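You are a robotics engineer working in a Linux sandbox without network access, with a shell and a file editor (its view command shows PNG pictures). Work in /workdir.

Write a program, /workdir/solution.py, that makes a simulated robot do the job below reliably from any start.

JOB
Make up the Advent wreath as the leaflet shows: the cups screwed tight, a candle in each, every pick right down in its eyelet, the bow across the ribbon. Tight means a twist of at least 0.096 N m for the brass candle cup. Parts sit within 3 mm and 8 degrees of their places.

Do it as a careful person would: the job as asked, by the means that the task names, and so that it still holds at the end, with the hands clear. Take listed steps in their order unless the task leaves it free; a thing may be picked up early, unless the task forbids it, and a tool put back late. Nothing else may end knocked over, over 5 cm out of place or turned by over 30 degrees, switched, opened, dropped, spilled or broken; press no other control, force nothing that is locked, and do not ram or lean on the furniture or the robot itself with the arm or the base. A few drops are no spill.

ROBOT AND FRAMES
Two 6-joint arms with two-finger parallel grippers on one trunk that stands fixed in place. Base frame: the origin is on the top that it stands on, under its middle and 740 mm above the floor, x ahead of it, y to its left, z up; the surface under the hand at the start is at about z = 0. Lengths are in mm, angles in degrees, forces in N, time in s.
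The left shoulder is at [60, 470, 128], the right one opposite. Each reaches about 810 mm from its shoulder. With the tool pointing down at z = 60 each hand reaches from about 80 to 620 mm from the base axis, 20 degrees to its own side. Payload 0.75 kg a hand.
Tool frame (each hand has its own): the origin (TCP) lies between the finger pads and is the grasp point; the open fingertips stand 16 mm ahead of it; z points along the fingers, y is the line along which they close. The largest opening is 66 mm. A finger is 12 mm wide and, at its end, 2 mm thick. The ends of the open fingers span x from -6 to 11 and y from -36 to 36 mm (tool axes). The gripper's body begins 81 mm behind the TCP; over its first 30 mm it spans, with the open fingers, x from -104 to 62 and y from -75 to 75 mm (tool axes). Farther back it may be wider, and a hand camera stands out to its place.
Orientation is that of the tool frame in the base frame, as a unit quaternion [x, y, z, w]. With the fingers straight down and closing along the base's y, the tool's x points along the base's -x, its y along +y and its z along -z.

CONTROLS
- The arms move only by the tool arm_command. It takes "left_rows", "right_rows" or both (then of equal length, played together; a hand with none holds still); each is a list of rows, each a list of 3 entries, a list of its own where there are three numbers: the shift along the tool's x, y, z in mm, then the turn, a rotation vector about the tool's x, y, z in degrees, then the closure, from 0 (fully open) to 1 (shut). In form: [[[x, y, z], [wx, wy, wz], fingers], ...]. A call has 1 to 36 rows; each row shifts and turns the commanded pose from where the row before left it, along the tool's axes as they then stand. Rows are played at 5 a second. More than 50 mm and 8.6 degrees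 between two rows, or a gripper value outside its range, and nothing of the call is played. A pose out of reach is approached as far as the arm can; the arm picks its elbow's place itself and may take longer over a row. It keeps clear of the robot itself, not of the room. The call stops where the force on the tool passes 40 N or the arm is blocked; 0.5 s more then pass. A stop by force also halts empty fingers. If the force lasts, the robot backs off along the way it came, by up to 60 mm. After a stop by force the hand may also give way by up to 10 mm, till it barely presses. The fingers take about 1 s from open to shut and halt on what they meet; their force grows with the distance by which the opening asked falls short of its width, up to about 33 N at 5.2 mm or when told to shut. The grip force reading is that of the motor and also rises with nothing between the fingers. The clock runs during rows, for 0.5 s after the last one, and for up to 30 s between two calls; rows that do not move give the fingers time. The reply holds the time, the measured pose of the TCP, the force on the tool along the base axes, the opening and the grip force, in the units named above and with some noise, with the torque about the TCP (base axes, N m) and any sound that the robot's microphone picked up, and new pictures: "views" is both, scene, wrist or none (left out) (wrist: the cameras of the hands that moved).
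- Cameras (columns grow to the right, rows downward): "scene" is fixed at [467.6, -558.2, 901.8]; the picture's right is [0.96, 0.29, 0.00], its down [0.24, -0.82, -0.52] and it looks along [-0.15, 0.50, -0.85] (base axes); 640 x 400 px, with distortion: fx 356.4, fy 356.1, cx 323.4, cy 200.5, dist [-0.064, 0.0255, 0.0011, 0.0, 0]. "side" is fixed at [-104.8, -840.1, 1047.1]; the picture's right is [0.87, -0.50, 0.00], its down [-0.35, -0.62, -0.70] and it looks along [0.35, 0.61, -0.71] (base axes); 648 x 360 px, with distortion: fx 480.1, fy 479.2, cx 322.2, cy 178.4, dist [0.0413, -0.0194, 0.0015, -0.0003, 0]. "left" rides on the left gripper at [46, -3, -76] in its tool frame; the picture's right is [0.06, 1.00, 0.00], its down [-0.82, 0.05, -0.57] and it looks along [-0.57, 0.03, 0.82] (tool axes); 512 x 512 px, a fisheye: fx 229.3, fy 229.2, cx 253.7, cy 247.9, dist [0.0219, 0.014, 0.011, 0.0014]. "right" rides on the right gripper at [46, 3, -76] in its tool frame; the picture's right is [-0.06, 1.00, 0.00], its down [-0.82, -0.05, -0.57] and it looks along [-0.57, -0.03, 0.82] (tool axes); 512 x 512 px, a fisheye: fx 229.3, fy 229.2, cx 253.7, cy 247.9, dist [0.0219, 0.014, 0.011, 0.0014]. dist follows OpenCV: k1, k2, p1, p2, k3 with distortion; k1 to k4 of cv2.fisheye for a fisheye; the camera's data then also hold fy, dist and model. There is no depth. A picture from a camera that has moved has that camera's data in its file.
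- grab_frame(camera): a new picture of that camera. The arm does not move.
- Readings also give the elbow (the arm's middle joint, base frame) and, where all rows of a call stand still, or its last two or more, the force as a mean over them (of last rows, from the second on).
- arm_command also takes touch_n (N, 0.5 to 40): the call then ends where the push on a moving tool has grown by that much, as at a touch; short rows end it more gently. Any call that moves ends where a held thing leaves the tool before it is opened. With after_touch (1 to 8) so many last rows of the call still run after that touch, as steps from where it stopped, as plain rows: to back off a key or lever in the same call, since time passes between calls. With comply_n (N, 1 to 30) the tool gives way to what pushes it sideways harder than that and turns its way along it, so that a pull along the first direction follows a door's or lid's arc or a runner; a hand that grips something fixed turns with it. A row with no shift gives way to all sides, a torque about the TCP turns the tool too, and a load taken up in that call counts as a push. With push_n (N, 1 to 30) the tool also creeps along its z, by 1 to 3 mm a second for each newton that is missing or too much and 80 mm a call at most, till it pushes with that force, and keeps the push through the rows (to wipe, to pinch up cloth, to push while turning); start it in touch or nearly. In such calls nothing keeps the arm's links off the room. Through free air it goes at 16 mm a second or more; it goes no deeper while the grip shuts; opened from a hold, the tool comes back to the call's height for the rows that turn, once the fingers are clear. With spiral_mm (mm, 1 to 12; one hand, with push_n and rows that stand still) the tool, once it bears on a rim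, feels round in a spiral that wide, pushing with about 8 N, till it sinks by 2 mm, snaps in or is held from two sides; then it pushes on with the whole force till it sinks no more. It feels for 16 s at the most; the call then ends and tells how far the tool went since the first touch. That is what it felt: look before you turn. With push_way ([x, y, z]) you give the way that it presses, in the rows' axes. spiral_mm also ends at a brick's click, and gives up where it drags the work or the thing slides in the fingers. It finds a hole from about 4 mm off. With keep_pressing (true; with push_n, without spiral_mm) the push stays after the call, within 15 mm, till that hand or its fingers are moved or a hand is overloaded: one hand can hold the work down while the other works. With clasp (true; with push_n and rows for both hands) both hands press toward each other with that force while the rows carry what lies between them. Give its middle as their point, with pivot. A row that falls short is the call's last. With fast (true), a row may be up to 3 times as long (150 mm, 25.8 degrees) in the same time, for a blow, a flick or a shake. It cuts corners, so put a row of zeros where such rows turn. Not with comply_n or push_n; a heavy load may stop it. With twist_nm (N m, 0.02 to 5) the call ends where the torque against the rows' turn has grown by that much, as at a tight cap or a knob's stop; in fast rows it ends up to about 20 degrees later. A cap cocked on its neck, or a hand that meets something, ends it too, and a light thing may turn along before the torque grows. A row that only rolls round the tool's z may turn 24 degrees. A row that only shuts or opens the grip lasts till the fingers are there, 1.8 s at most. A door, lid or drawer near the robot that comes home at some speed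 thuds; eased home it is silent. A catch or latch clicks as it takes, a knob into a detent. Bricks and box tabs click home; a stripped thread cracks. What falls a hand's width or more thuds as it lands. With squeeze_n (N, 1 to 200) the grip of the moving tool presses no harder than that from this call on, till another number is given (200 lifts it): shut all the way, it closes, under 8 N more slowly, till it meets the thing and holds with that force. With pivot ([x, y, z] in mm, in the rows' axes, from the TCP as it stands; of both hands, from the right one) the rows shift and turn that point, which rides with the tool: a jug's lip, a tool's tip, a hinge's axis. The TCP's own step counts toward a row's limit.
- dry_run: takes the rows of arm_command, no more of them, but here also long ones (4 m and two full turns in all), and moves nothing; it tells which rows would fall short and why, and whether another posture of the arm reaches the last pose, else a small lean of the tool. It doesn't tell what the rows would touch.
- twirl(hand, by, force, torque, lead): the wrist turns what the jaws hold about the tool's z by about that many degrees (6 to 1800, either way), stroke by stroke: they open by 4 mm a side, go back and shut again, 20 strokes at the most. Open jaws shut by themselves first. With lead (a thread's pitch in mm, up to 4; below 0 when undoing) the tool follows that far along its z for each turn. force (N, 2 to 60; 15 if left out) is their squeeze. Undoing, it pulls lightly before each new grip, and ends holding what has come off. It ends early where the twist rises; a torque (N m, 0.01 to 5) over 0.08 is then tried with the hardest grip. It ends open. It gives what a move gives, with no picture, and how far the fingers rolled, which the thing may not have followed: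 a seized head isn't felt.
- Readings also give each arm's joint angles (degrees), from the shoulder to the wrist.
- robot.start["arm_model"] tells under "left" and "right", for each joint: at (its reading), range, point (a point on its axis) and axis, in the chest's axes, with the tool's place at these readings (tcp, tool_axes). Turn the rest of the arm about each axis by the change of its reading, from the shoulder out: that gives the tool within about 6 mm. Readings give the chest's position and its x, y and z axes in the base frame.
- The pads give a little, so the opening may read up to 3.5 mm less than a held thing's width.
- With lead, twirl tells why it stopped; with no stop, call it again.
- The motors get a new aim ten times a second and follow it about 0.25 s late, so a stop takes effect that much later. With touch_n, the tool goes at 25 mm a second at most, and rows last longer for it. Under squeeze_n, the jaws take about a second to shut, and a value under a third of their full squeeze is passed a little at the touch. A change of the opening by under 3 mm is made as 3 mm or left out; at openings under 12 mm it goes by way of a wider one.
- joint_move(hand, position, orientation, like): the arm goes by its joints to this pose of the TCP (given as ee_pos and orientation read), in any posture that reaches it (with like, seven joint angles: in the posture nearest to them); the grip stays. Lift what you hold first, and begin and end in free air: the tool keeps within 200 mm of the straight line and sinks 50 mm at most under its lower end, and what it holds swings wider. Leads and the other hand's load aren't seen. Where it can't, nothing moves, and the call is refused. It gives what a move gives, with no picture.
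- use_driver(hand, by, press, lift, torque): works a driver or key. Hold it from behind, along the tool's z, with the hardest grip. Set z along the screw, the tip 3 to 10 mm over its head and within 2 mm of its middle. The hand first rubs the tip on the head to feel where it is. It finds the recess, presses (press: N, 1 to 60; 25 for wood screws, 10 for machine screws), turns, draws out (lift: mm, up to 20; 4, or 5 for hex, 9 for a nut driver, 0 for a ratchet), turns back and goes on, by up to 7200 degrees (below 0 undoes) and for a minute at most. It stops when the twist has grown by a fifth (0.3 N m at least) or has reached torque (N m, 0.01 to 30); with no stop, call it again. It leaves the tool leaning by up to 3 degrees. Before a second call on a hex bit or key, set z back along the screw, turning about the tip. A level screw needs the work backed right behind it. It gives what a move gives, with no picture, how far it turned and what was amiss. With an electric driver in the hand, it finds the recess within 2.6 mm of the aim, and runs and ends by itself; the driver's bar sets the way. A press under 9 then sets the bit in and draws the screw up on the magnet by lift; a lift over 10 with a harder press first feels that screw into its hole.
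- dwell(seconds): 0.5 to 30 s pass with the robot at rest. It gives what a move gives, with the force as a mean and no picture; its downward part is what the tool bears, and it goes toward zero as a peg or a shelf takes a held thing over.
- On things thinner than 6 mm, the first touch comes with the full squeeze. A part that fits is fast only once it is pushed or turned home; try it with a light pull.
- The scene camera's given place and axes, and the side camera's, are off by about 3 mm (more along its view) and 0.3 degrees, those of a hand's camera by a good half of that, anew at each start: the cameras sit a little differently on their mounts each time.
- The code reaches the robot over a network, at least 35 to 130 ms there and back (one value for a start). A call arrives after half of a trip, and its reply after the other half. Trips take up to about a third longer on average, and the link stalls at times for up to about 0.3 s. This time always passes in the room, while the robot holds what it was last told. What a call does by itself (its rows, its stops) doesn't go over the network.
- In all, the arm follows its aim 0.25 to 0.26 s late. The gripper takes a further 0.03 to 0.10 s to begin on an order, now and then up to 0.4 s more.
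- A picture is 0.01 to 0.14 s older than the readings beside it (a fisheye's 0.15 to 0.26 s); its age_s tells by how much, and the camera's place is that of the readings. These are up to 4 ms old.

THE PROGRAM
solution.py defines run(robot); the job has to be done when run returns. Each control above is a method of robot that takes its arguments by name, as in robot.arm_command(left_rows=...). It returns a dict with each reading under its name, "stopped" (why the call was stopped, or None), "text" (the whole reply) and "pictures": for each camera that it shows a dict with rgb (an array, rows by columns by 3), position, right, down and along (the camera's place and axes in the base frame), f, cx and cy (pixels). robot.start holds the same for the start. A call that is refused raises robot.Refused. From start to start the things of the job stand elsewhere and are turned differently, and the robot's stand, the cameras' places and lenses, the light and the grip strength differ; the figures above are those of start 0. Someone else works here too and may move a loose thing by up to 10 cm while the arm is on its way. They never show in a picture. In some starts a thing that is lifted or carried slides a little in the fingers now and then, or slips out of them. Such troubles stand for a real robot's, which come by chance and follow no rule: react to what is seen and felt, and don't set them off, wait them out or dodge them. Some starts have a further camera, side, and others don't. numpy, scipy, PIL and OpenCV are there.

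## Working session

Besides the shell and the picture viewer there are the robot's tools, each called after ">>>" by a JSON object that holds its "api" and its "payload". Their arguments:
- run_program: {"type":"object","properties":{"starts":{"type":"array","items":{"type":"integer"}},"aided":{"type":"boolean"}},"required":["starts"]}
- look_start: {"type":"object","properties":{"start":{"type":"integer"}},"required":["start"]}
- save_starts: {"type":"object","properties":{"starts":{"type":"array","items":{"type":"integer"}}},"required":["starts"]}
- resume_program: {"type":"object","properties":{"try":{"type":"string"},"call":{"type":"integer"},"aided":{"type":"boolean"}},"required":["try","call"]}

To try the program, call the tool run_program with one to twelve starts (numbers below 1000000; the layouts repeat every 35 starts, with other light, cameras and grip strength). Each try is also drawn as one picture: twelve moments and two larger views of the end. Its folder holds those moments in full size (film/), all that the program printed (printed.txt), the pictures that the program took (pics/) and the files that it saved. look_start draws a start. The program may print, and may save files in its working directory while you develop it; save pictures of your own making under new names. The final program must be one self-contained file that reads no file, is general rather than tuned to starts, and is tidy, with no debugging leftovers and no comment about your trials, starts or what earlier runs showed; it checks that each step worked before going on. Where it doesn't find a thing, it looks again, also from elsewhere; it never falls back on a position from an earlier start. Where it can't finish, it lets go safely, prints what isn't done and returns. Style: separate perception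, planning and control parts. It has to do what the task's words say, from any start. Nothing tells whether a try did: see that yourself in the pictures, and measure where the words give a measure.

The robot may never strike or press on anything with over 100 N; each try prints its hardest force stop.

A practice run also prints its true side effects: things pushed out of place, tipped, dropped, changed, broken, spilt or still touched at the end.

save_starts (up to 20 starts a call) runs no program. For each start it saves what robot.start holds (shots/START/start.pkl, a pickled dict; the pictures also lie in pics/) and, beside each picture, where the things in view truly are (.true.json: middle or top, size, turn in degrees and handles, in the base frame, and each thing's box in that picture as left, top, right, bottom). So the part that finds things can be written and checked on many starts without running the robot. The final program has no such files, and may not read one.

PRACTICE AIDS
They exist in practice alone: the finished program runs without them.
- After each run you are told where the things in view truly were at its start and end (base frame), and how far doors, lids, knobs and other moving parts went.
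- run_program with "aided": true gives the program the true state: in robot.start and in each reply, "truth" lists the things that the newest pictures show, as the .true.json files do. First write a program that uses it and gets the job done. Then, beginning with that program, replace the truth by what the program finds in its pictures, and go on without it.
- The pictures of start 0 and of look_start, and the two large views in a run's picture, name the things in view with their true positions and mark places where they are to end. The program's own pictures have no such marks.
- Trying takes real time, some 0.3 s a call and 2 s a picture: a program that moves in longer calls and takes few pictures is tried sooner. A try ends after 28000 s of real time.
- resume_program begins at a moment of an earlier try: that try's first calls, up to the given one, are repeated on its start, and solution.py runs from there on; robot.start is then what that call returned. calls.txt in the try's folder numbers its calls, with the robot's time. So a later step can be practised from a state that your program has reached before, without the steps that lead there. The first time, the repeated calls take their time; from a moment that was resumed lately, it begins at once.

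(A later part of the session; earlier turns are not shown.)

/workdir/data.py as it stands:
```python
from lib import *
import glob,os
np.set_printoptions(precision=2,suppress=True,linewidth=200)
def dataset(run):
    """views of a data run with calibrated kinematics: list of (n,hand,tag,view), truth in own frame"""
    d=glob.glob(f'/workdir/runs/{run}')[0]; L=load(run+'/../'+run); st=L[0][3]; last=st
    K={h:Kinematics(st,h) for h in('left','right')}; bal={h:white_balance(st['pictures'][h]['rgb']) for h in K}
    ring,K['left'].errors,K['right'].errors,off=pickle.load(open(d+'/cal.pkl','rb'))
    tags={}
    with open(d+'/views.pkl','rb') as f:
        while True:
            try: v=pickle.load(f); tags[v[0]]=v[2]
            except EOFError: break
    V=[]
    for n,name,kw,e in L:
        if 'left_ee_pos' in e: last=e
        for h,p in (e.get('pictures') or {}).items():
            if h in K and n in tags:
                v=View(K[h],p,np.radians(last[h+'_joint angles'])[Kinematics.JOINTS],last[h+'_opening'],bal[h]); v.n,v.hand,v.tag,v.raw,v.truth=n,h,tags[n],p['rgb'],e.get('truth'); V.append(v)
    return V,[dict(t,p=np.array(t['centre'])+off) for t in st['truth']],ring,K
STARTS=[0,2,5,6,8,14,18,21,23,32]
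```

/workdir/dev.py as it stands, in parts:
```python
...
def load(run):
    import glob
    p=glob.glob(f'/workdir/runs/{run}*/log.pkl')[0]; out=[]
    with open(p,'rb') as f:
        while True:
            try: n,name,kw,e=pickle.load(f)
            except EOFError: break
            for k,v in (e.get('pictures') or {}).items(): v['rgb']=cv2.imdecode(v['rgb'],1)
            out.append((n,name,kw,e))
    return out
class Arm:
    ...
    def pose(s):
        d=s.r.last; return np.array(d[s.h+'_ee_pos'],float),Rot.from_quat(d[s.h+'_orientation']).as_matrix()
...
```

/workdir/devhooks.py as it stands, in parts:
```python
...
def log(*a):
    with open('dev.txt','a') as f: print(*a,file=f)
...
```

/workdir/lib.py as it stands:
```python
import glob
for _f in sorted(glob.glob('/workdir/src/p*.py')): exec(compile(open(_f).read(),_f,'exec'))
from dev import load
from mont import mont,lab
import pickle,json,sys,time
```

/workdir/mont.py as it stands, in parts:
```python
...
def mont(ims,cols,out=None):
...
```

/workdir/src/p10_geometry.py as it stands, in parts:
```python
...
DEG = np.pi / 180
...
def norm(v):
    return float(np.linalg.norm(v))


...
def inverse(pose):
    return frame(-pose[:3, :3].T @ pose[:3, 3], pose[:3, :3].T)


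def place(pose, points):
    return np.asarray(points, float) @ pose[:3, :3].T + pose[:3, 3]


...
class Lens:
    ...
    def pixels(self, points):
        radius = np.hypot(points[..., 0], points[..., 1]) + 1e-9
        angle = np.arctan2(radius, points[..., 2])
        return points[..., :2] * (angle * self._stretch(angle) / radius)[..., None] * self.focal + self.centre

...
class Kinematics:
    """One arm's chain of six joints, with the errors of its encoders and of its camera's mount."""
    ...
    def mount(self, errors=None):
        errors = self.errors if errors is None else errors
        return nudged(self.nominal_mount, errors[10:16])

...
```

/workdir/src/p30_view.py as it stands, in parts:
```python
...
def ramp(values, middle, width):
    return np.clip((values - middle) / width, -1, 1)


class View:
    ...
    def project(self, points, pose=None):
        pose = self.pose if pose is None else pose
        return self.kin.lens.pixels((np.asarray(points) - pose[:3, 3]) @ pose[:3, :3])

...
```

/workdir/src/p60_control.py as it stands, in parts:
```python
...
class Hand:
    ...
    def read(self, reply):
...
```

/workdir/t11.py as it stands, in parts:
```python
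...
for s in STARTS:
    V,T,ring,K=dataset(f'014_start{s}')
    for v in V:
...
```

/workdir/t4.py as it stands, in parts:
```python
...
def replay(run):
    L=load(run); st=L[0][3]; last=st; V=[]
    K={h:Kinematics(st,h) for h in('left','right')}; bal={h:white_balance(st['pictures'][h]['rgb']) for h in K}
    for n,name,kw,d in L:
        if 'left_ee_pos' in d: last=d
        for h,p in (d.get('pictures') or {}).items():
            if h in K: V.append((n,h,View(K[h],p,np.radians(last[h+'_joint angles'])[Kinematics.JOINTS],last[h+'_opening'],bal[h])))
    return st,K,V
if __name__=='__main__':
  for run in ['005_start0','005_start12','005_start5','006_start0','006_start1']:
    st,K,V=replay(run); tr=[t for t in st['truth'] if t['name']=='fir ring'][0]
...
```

```bash
cd /workdir && cat > t12.py <<'EOF'
from data import *
from t4 import replay
HULLS=[[(7,0,16),(7,2,16),(-6,0,16),(-22,6,-58),(20,17,-45)],[(27,5,-47),(28,27,-47),(30,28,-64),(24,32,-70),(-22,6,-58),(-22,30,-75)]]
def draw(v,raw,k=2):
    im=cv2.resize(raw[...,::-1],None,fx=k,fy=k,interpolation=cv2.INTER_CUBIC); im=(255*(im/255.)**.6).astype(np.uint8)
    m=inverse(v.kin.mount())
    for H in HULLS:
        H=np.array(H,float); H=np.concatenate([H*a+np.roll(H,j,0)*(1-a) for j in (1,2,3) for a in (.25,.5,.75,1)])
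        for s in (1,-1):
            px=v.kin.lens.pixels(place(m,(H+(0,v.opening/2,0))*(1,s,1)))
            cv2.polylines(im,[cv2.convexHull(np.int32((px*k+(k-1)/2)*16))],True,(0,255,255),1,cv2.LINE_AA,4)
    return im
ims=[];big=[]
for s in STARTS:
    V,T,ring,K=dataset(f'014_start{s}')
    for h in('left','right'):
        v=[v for v in V if v.hand==h][2]; im=draw(v,v.raw,3)
        ims.append(lab(np.hstack([im[180*3:230*3,160*3:200*3],im[180*3:230*3,312*3:352*3]]),f'{s}{h[0]}'))
big=[cv2.resize(draw(v,v.raw)[300:1000],None,fx=.58,fy=.58,interpolation=cv2.INTER_AREA)]
st,K,V=replay('006_start0'); L=load('006_start0'); K['right'].errors[11]=-2.3
for n,h,v in V:
    if n in(100,): big.append(cv2.resize(draw(v,[d for m,_,_,d in L if m==n][0]['pictures'][h]['rgb'])[300:1000],None,fx=.58,fy=.58,interpolation=cv2.INTER_AREA))
A=mont(ims,5); B=mont(big,2); B=np.pad(B,((0,0),(0,A.shape[1]-B.shape[1]),(0,0))); cv2.imwrite('v/a.png',np.vstack([A,B]))
EOF
python t12.py
```

```text
(no output)
```

View /workdir/v/a.png

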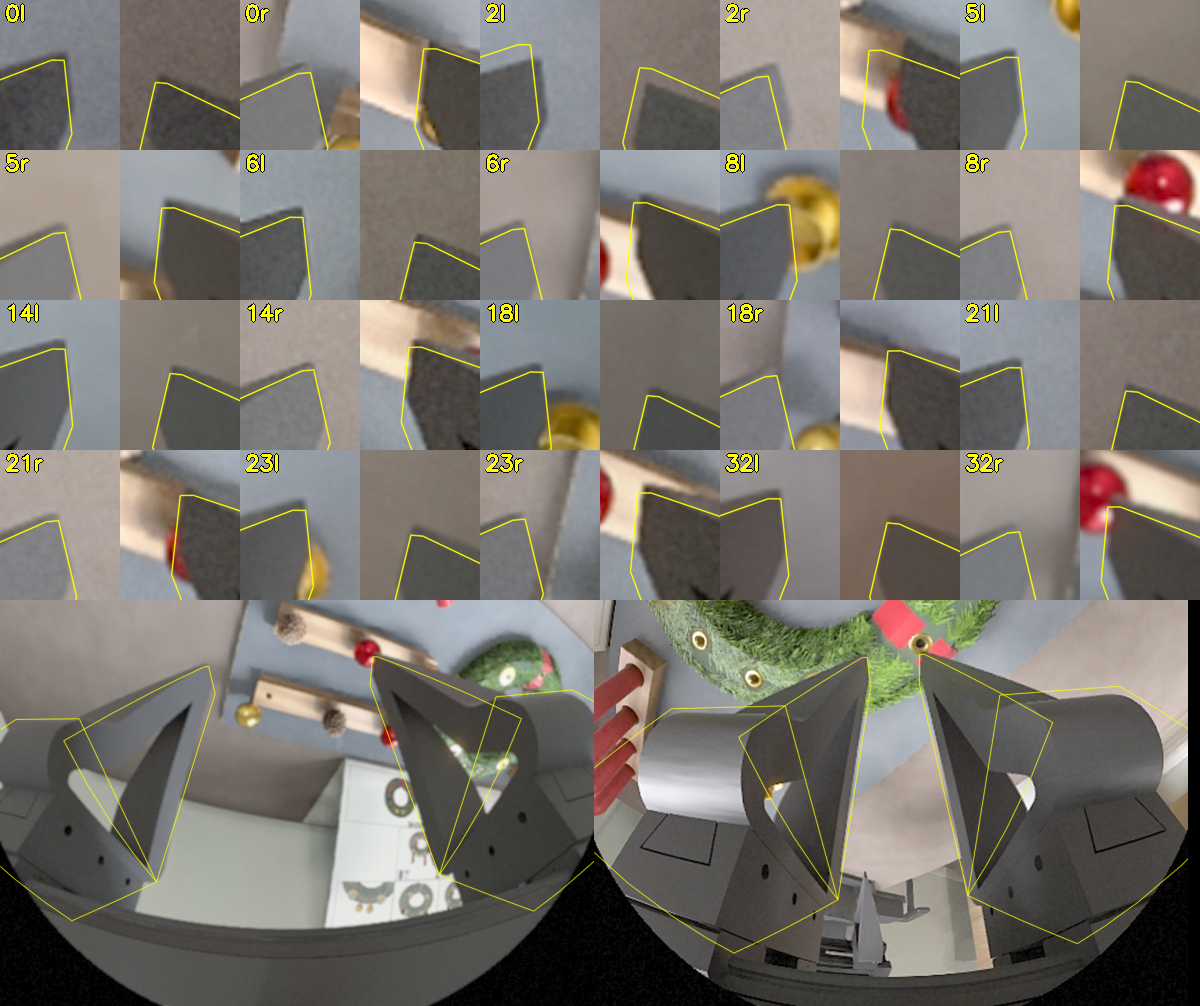

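```bash
cd /workdir && cut -c1-260 runs/014_start2/dev.txt | head -14; python - <<'EOF'
from data import *
for s in STARTS:
    ring,a,b,off=pickle.load(open(f'runs/014_start{s}/cal.pkl','rb')); st=pickle.load(open(f'shots/{s}/start.pkl','rb'))
    print(s,a[10:13],a[13:]/DEG,b[10:13],b[13:]/DEG,[Kinematics(st,h).nominal_mount[:3,3] for h in('left','right')])
EOF
```

```text
right True 9 [365.83 -86.29] 353.3716612005611 [ 0.72 -0.01 -0.64 -0.33  0.19  1.35]
right True 9 [366.49 -86.34] 353.48842805938693 [-0.13 -0.28  0.57 -0.93 -0.43 -0.24]
right True 5 [368.57 -85.61] 353.87921664988176 [ 0.18  0.01  0.3  -0.2  -0.95  0.21]
right True 8 [368.62 -85.78] 353.9373363453672 [-0.26 -0.17  0.06  0.88  0.52 -0.5 ]
right True 8 [368.78 -85.44] 353.9189926828965 [ 0.06  0.23 -0.24  0.66  0.02 -0.16]
right True 7 [368.65 -85.58] 353.9182819178654 [-0.1  -0.35  0.55 -2.68 -0.27  0.39]
left True 8 [367.25 -83.83] 354.0721168476058 [ 0.72 -0.97  1.43  0.04 -0.92  0.66]
left True 7 [368.57 -84.82] 353.86434688263563 [-0.31  0.12 -0.45  0.09  0.22 -0.36]
left True 6 [367.36 -83.83] 354.0462490151667 [ 0.12 -0.05  0.64 -0.48 -0.79  0.02]
left True 9 [367.79 -83.81] 353.9396034866458 [ 0.04  0.34 -0.97 -0.62  1.08  0.04]
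left True 8 [368.11 -83.84] 353.8682142353937 [ 0.02  0.16  0.53 -1.36 -0.45  0.31]
left True 9 [368.23 -83.89] 353.84395515251435 [-0.19 -0.26 -0.75  2.89  0.61 -0.62]
misfit 0.2793450381074406 [368.23 -83.89   6.18] [ 0.26 -0.15  0.37 -1.38 -0.6   0.62 -0.04  0.04  0.19  0.06 -2.54  1.76 -0.82] [ 1.52  0.18 -0.02 -2.41 -1.9   0.53 -0.02 -0.04  0.02 -0.    0.49  1.88 -1.42]
off [4.23 2.11 0.  ]
0 [ 1.26  0.79 -2.89] [-0.3  -0.01  0.  ] [-0.42 -2.18  1.67] [ 0.07 -0.02  0.01] [array([ 47.19,  -3.15, -75.98]), array([ 45.38,   3.1 , -76.42])]
2 [-2.54  1.76 -0.82] [-0.11 -0.05 -0.01] [ 0.49  1.88 -1.42] [ 0.03  0.02 -0.01] [array([ 47.43,  -2.82, -75.21]), array([ 45.65,   3.49, -75.96])]
5 [-0.48  0.76  0.02] [ 0.01 -0.06 -0.01] [ 2.38 -0.55 -1.65] [-0.1  -0.05  0.01] [array([ 47.16,  -2.97, -75.4 ]), array([ 45.46,   3.35, -76.15])]
6 [ 0.47 -0.28  1.76] [ 0.   -0.07 -0.  ] [0.29 1.73 0.78] [-0.06 -0.05 -0.02] [array([ 47.1 ,  -3.05, -75.54]), array([ 45.51,   3.29, -75.99])]
8 [-0.08 -0.4  -1.63] [ 0.07 -0.03  0.01] [1.42 1.47 0.04] [ 0.04 -0.03  0.  ] [array([ 47.13,  -3.16, -75.39]), array([ 45.38,   3.03, -76.02])]
14 [-1.22  0.   -1.3 ] [-0.09 -0.04  0.  ] [ 1.28 -0.86 -3.06] [ 0.19 -0.07 -0.  ] [array([ 46.96,  -3.15, -75.24]), array([ 45.21,   2.87, -75.95])]
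18 [ 1.76 -0.22  0.49] [-0.08  0.03  0.01] [ 0.16 -0.25  1.43] [ 0.05 -0.03  0.  ] [array([ 47.01,  -2.93, -75.55]), array([ 45.28,   3.2 , -76.37])]
21 [ 0.88  0.35 -0.19] [-0.05 -0.03  0.01] [-1.69 -1.45  2.69] [ 0.08 -0.12  0.02] [array([ 47.23,  -3.05, -75.41]), array([ 45.52,   3.39, -76.1 ])]
23 [-0.05 -0.55 -0.31] [ 0.06 -0.06 -0.  ] [-1.09  1.03  0.84] [-0.01 -0.08 -0.  ] [array([ 47.31,  -2.73, -75.33]), array([ 45.36,   3.4 , -75.96])]
32 [-1.61  0.8  -0.68] [-0.15 -0.13  0.  ] [ 2.78  1.43 -3.5 ] [-0.31 -0.05 -0.02] [array([ 47.35,  -3.34, -75.4 ]), array([ 45.64,   2.8 , -76.09])]
```

```bash
cd /workdir && cat > t14.py <<'EOF'
exec(open('t12.py').read().split('ims=[]')[0])
ims=[]
V,T,ring,K=dataset('014_start2')
for h in('left','right'):
    for j in (0,2,9,14):
        v=[v for v in V if v.hand==h][j]; im=draw(v,v.raw,3); print(v.opening,end=' ')
        ims.append(lab(np.hstack([im[170*3:240*3,150*3:210*3],im[170*3:240*3,302*3:362*3]]),f'{v.n}{h[0]}'))
mont(ims,4,'v/a.png')
for s in (2,5,6):
  st=pickle.load(open(f'shots/{s}/start.pkl','rb'))
  for h in('left','right'): print({k:np.round(v,3) if k not in('model',) else v for k,v in st['pictures'][h].items() if k in('f','fy','cx','cy','dist')}, Kinematics(st,h).nominal_mount[:3,2])
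EOF
python t14.py
```

```text
66.1 66.1 66.1 66.1 66.1 66.1 66.1 66.1 {'f': np.float64(229.3), 'cx': np.float64(253.7), 'cy': np.float64(247.9), 'fy': np.float64(229.2), 'dist': array([0.02, 0.01, 0.01, 0.  ])} [-0.57  0.03  0.82]
{'f': np.float64(229.3), 'cx': np.float64(253.7), 'cy': np.float64(247.9), 'fy': np.float64(229.2), 'dist': array([0.02, 0.01, 0.01, 0.  ])} [-0.57 -0.04  0.82]
{'f': np.float64(229.3), 'cx': np.float64(253.7), 'cy': np.float64(247.9), 'fy': np.float64(229.2), 'dist': array([0.02, 0.01, 0.01, 0.  ])} [-0.57  0.03  0.82]
{'f': np.float64(229.3), 'cx': np.float64(253.7), 'cy': np.float64(247.9), 'fy': np.float64(229.2), 'dist': array([0.02, 0.01, 0.01, 0.  ])} [-0.57 -0.03  0.82]
{'f': np.float64(229.3), 'cx': np.float64(253.7), 'cy': np.float64(247.9), 'fy': np.float64(229.2), 'dist': array([0.02, 0.01, 0.01, 0.  ])} [-0.57  0.03  0.82]
{'f': np.float64(229.3), 'cx': np.float64(253.7), 'cy': np.float64(247.9), 'fy': np.float64(229.2), 'dist': array([0.02, 0.01, 0.01, 0.  ])} [-0.57 -0.03  0.82]
```

View /workdir/v/a.png

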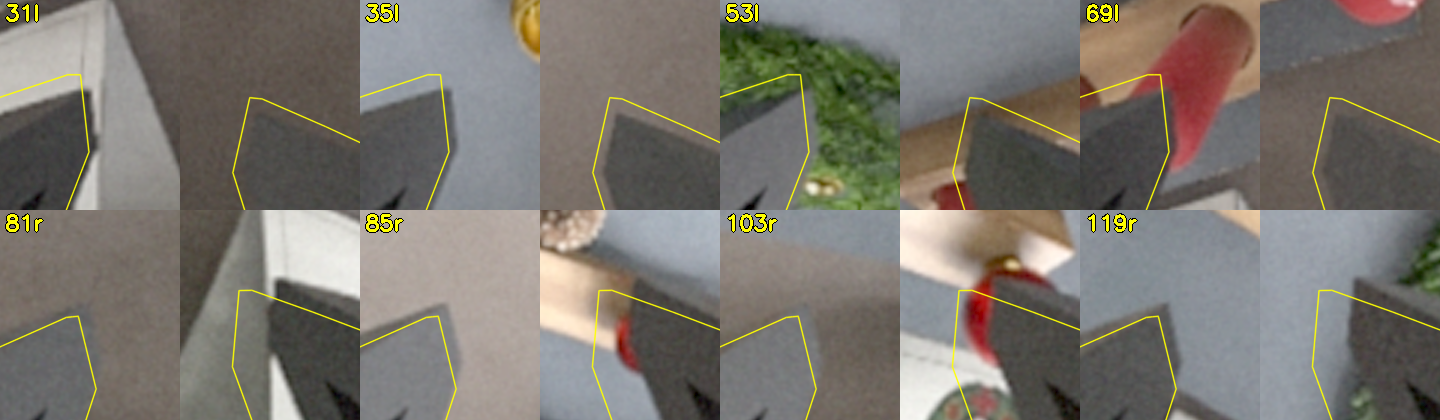

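```bash
cd /workdir && cat > t15.py <<'EOF'
from data import *
def calviews(s):
    L=load(f'014_start{s}'); out={'left':[],'right':[]}
    for n,name,kw,e in L:
        if n<30:
            for h,p in (e.get('pictures') or {}).items():
                if h in out: out[h].append(p['rgb'])
    return L[0][3],out
def edges(ims):
    G=[]
    for im in ims:
        l=np.log(cv2.GaussianBlur(im.astype(np.float32),(0,0),1)+8)
        G.append(np.sqrt((cv2.Sobel(l,-1,1,0)**2+cv2.Sobel(l,-1,0,1)**2).sum(2)))
    return np.percentile(G,40,axis=0)
if __name__=='__main__':
    ims=[]
    for s in (0,2,14):
        st,P=calviews(s)
        for h in P:
            print(len(P[h])); ims.append(cv2.resize(np.uint8(np.clip(edges(P[h])*150,0,255))[160:440,60:450],None,fx=1.3,fy=1.3))
    mont(ims,3,'v/a.png')
EOF
python t15.py
```

```text
7
7
7
7
7
7
```

View /workdir/v/a.png

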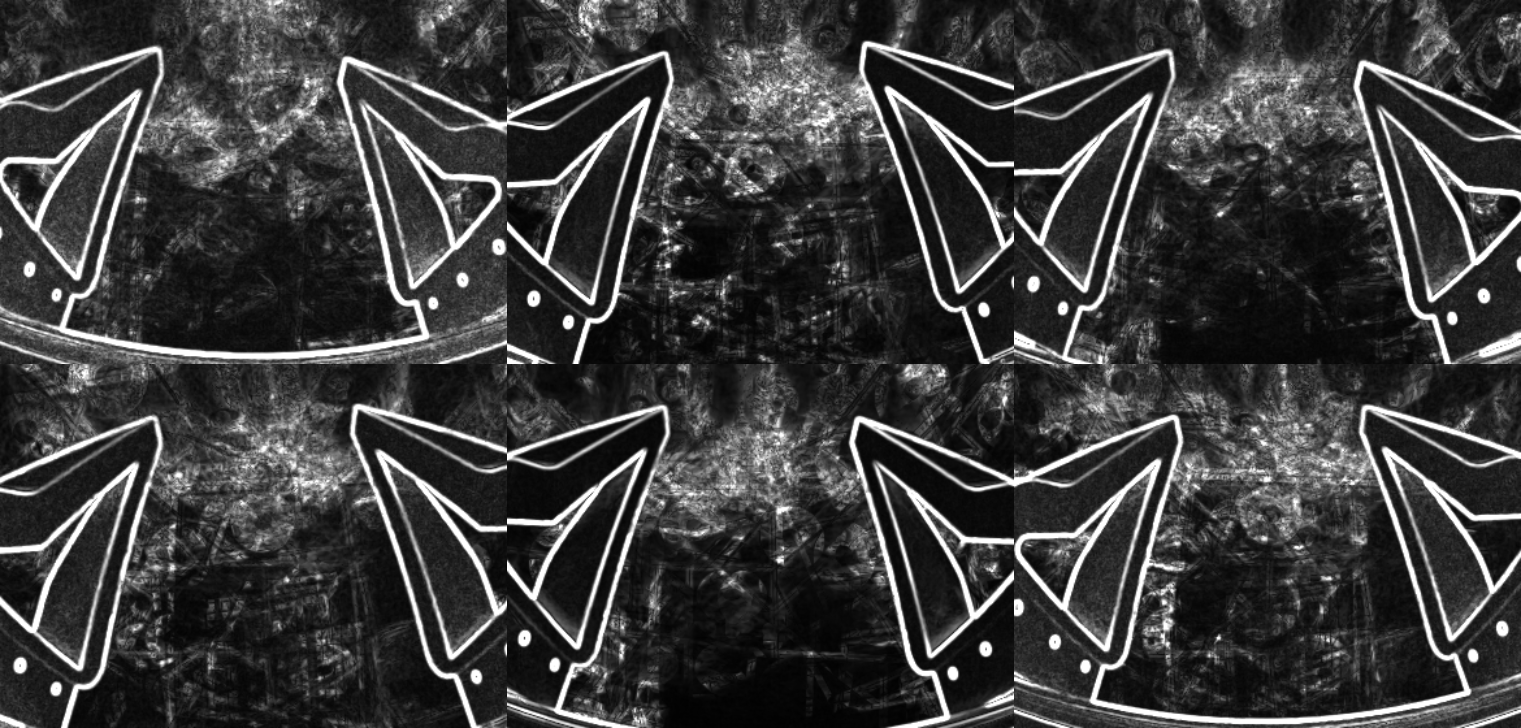

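```bash
cd /workdir && cat > t16.py <<'EOF'
from t15 import *
from scipy.optimize import minimize
C=[]
for s in STARTS:
    st,P=calviews(s); cal=pickle.load(open(f'runs/014_start{s}/cal.pkl','rb'))
    for j,h in enumerate(P):
        e=edges(P[h]).astype(np.float32); C.append([s,h,Kinematics(st,h),e,cal[1+j][10:13],None])
def outline(O):
    O=np.reshape(O,(-1,3)); P=np.concatenate([np.linspace(a,b,n) for a,b,n in zip(O,O[1:],(20,2,8,20))])+(0,33,0)
    return np.r_[P,P*(1,-1,1)]
def score(k,e,P,shifts):
    m=k.nominal_mount; px=k.lens.pixels((P[None]-m[:3,3]-shifts[:,None])@m[:3,:3]).astype(np.float32)
    return np.sqrt(cv2.remap(e,px[...,0],px[...,1],cv2.INTER_LINEAR)).mean(1)
grid=np.array(list(itertools.product(range(-7,8),repeat=3)),float)
O=np.array([(18,14,-33),(7.5,2,16),(7.5,0,16),(-6,0,16),(-20,5.2,-48)],float)
for it in range(4):
    P=outline(O)
    for c in C:
        b=np.zeros(3)
        for st in(1,.2): g=b+grid*st; sc=score(c[2],c[3],P,g); b=g[sc.argmax()]
        c[5]=b
    gauge=np.median([c[5]-c[4] for c in C],0)
    for c in C: c[5]=c[5]-gauge
    def f(x):
        o=O.copy(); o[:,:2]=x.reshape(-1,2); o[1,0]=o[2,0]; o[1,1]=o[2,1]+2
        return -sum(score(c[2],c[3],outline(o),c[5][None])[0] for c in C)/len(C)
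    r=minimize(f,(O[:,:2]-gauge[:2]).ravel(),method='Powell',options=dict(xtol=.02,ftol=1e-4,direc=np.eye(10)*.3)); O[:,:2]=r.x.reshape(-1,2); O[1,0]=O[2,0]; O[1,1]=O[2,1]+2
    print(gauge,-r.fun,O.ravel())
for c in C: print(c[0],c[1],c[5],c[5]-c[4],'%.2f'%score(c[2],c[3],outline(O),c[5][None])[0])
EOF
python t16.py
```

```text
[-1.68 -0.24  0.19] 1.4910142 [ 20.41  14.54 -33.     8.16   2.35  16.     8.16   0.35  16.    -1.67   0.16  16.   -22.65   5.47 -48.  ]
[ 0.02 -0.21 -0.06] 1.5189674 [ 20.34  14.77 -33.     8.19   2.25  16.     8.19   0.25  16.    -1.92   0.24  16.   -22.99   5.69 -48.  ]
[ 0.03 -0.21  0.  ] 1.5202167 [ 20.13  15.49 -33.     8.13   2.4   16.     8.13   0.4   16.    -1.51   0.1   16.   -23.44   5.89 -48.  ]
[-0.03 -0.21 -0.06] 1.5235579 [ 19.87  16.66 -33.     8.17   2.4   16.     8.17   0.4   16.    -1.34   0.04  16.   -23.73   6.04 -48.  ]
0 left [ 1.63  0.61 -3.54] [ 0.37 -0.18 -0.65] 1.51
0 right [-0.77 -2.19  2.46] [-0.35 -0.01  0.79] 1.62
2 left [ 1.23  0.61 -0.94] [ 3.77 -1.14 -0.12] 1.53
2 right [-1.57 -1.59  3.06] [-2.06 -3.47  4.48] 1.48
5 left [-0.57  1.01  0.66] [-0.09  0.26  0.64] 1.52
5 right [ 2.43 -0.59 -2.14] [ 0.05 -0.03 -0.49] 1.50
6 left [ 0.43 -0.19  1.26] [-0.04  0.09 -0.5 ] 1.59
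6 right [0.03 1.41 1.66] [-0.26 -0.32  0.88] 1.54
8 left [-0.17 -0.39 -1.34] [-0.1   0.02  0.29] 1.44
8 right [ 1.63  1.41 -0.34] [ 0.21 -0.06 -0.38] 1.55
14 left [-0.97  0.01 -2.14] [ 0.25  0.01 -0.84] 1.54
14 right [ 1.43 -1.19 -2.94] [ 0.15 -0.32  0.12] 1.63
18 left [ 1.63 -0.19  0.66] [-0.13  0.03  0.17] 1.52
18 right [0.23 0.01 1.26] [ 0.07  0.26 -0.17] 1.52
21 left [ 1.23  0.61 -0.94] [ 0.35  0.26 -0.75] 1.53
21 right [-1.57 -1.59  3.06] [ 0.12 -0.13  0.36] 1.48
23 left [-0.17 -0.39 -0.54] [-0.12  0.17 -0.23] 1.45
23 right [-1.17  0.81  1.46] [-0.08 -0.22  0.62] 1.55
32 left [-1.57  1.01 -1.14] [ 0.04  0.22 -0.46] 1.49
32 right [ 2.63  1.81 -3.34] [-0.15  0.39  0.15] 1.48
```

```bash
cd /workdir && sed -i "s#p=glob.glob(f'/workdir/runs/{run}\*/log.pkl')\[0\]#p=sorted(glob.glob(f'/workdir/runs/{run}*/log.pkl'),key=len)[0]#" dev.py && sed -i "s#load(run+'/../'+run)#load(run)#" data.py && grep -n "glob.glob" dev.py && cat > t17.py <<'EOF'
from data import *
# pixel statistics of the bodies and of what is round them
S={}
for s in STARTS:
    V,T,ring,K=dataset(f'014_start{s}')
    for v in V:
        if not v.tag.startswith('close'): continue
        _,name,c=v.tag.split('|'); c=np.array(c.split(),float); t=min(T,key=lambda t:norm(np.array(t['centre'])-c))
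        if t['tilt']>10 or 'bow' in name: continue
        p=t['p']+[0,0,{'red':10.5,'gol':10.5,'pin':8,'bra':0,'adv':20}[name[:3]]]
        px=v.project(p); r=229*(7 if name[:3]!='adv' else 4)/norm(p-v.pose[:3,3]); yy,xx=np.indices((512,512)); m=np.hypot(xx-px[0],yy-px[1])<r
        S.setdefault(name[:3],[]).append(np.c_[v.warmth[m],v.yellowness[m],v.rgb[m].max(1)])
    for v in V:
        if v.tag=='survey':
            for nm,p in (('mat',(ring[0],ring[1],12)),('table',(130,20,0)),('table',(130,-60,0)),('table',(600,400,0)),('table',(600,-420,0))):
                px=v.project(np.array(p,float))
                if 60<px[0]<450 and 30<px[1]<185:
                    x,y=px.astype(int); S.setdefault(nm,[]).append(np.c_[v.warmth[y-4:y+4,x-4:x+4].ravel(),v.yellowness[y-4:y+4,x-4:x+4].ravel(),v.rgb[y-4:y+4,x-4:x+4].max(2).ravel()])
            if v.hand=='right':
              for t in T:
                if 'bauble' in t['name'] and t['centre'][2]==40:
                  for d in(-40,40):
                    px=v.project(np.r_[t['p'][:2]+[0,d],32])
                    if 60<px[0]<450 and 30<px[1]<185 and norm(t['p'][:2]-v.pose[:2,3])<100:
                        x,y=px.astype(int); a=np.c_[v.warmth[y-2:y+2,x-2:x+2].ravel(),v.yellowness[y-2:y+2,x-2:x+2].ravel(),v.rgb[y-2:y+2,x-2:x+2].max(2).ravel()]
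                        if a[:,0].mean()>.1 and a[:,1].mean()>.1: S.setdefault('wood',[]).append(a)
for k,a in S.items():
    a=np.concatenate(a); P=[2,10,50,90,98]
    print(k,len(a),'w',np.percentile(a[:,0],P),'y',np.percentile(a[:,1],P),'w-y',np.percentile(a[:,0]-a[:,1],P),'V',np.percentile(a[:,2],P).round())
EOF
python t17.py
```

```text
24:    p=sorted(glob.glob(f'/workdir/runs/{run}*/log.pkl'),key=len)[0]; out=[]
bra 21167 w [0.   0.26 0.34 0.51 0.56] y [0.45 0.92 1.14 1.96 2.2 ] w-y [-1.71 -1.47 -0.81 -0.65 -0.34] V [ 69.  86. 121. 157. 215.]
adv 3791 w [1.2  1.27 1.35 1.41 1.47] y [-0.12 -0.09 -0.05  0.    0.04] w-y [1.2  1.28 1.4  1.49 1.57] V [ 77.  99. 121. 154. 174.]
gol 14714 w [0.02 0.13 0.22 0.26 0.37] y [0.23 0.62 1.02 1.12 1.18] w-y [-0.92 -0.88 -0.8  -0.5  -0.21] V [102. 116. 156. 228. 251.]
pin 13480 w [0.15 0.19 0.29 0.38 0.43] y [0.13 0.16 0.24 0.34 0.4 ] w-y [-0.04  0.    0.04  0.08  0.13] V [ 21.  31.  74. 141. 178.]
red 15532 w [0.8  1.96 2.27 2.46 2.61] y [-0.55 -0.48 -0.36 -0.19 -0.07] w-y [0.88 2.22 2.63 2.89 3.08] V [ 80.  90. 128. 183. 236.]
table 4416 w [0.07 0.08 0.09 0.12 0.16] y [0.04 0.04 0.05 0.13 0.16] w-y [-0.04 -0.01  0.03  0.04  0.05] V [ 54.  60. 169. 195. 205.]
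mat 576 w [-0.09 -0.08 -0.07 -0.07 -0.06] y [-0.08 -0.08 -0.08 -0.07 -0.06] w-y [-0.02 -0.01  0.    0.01  0.02] V [121. 123. 142. 162. 164.]
wood 368 w [0.11 0.18 0.24 0.27 0.28] y [0.28 0.3  0.34 0.38 0.4 ] w-y [-0.19 -0.14 -0.11 -0.07 -0.05] V [199. 207. 230. 255. 258.]
```

```bash
cd /workdir && cat > t18.py <<'EOF'
from data import *
def blur(a,s): return cv2.GaussianBlur(a,(0,0),s)
def maps(v):
    w,y=v.warmth,v.yellowness
    red=ramp(w-np.maximum(y,0)*1.5,.3,.15)
    gold=np.minimum(ramp(y,.55,.15),ramp(w,0,.06))
    ws,ys=blur(w,1),blur(y,1)
    l=np.log(v.rgb.mean(2)+8); gx,gy=cv2.Sobel(l,-1,1,0)/8,cv2.Sobel(l,-1,0,1)/8
    a,b,c=blur(gx*gx,2.5),blur(gy*gy,2.5),blur(gx*gy,2.5); tex=np.sqrt(np.maximum((a+b)/2-np.hypot((a-b)/2,c),0))
    brown=np.minimum.reduce([ramp(ws,.17,.05),ramp(ws-ys,-.04,.04),ramp(ys-ws,-.2,.06),ramp(tex,.025,.012)])
    stem=np.minimum(ramp(-w,.14,.06),ramp(w*-1.3-y,-.05,.1))*1
    stem=np.minimum(stem,ramp(y,0.02,.05))
    return np.uint8((np.dstack([brown,gold,red])+1)*127),np.uint8((np.dstack([np.clip(tex/.05,0,2)-1,stem,stem])+1)*127)
ims=[]
for s,ns in ((18,(81,107)),(8,(83,101)),(0,(83,99)),(5,(83,133))):
    V,T,ring,K=dataset(f'014_start{s}')
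    for v in V:
        if v.n in ns:
            m=maps(v); sl=np.s_[20:230,70:450]
            ims.append(np.vstack([v.raw[...,::-1][sl],m[0][sl],m[1][sl]]))
mont(ims,4,'v/a.png')
EOF
python t18.py
```

```text
(no output)
```

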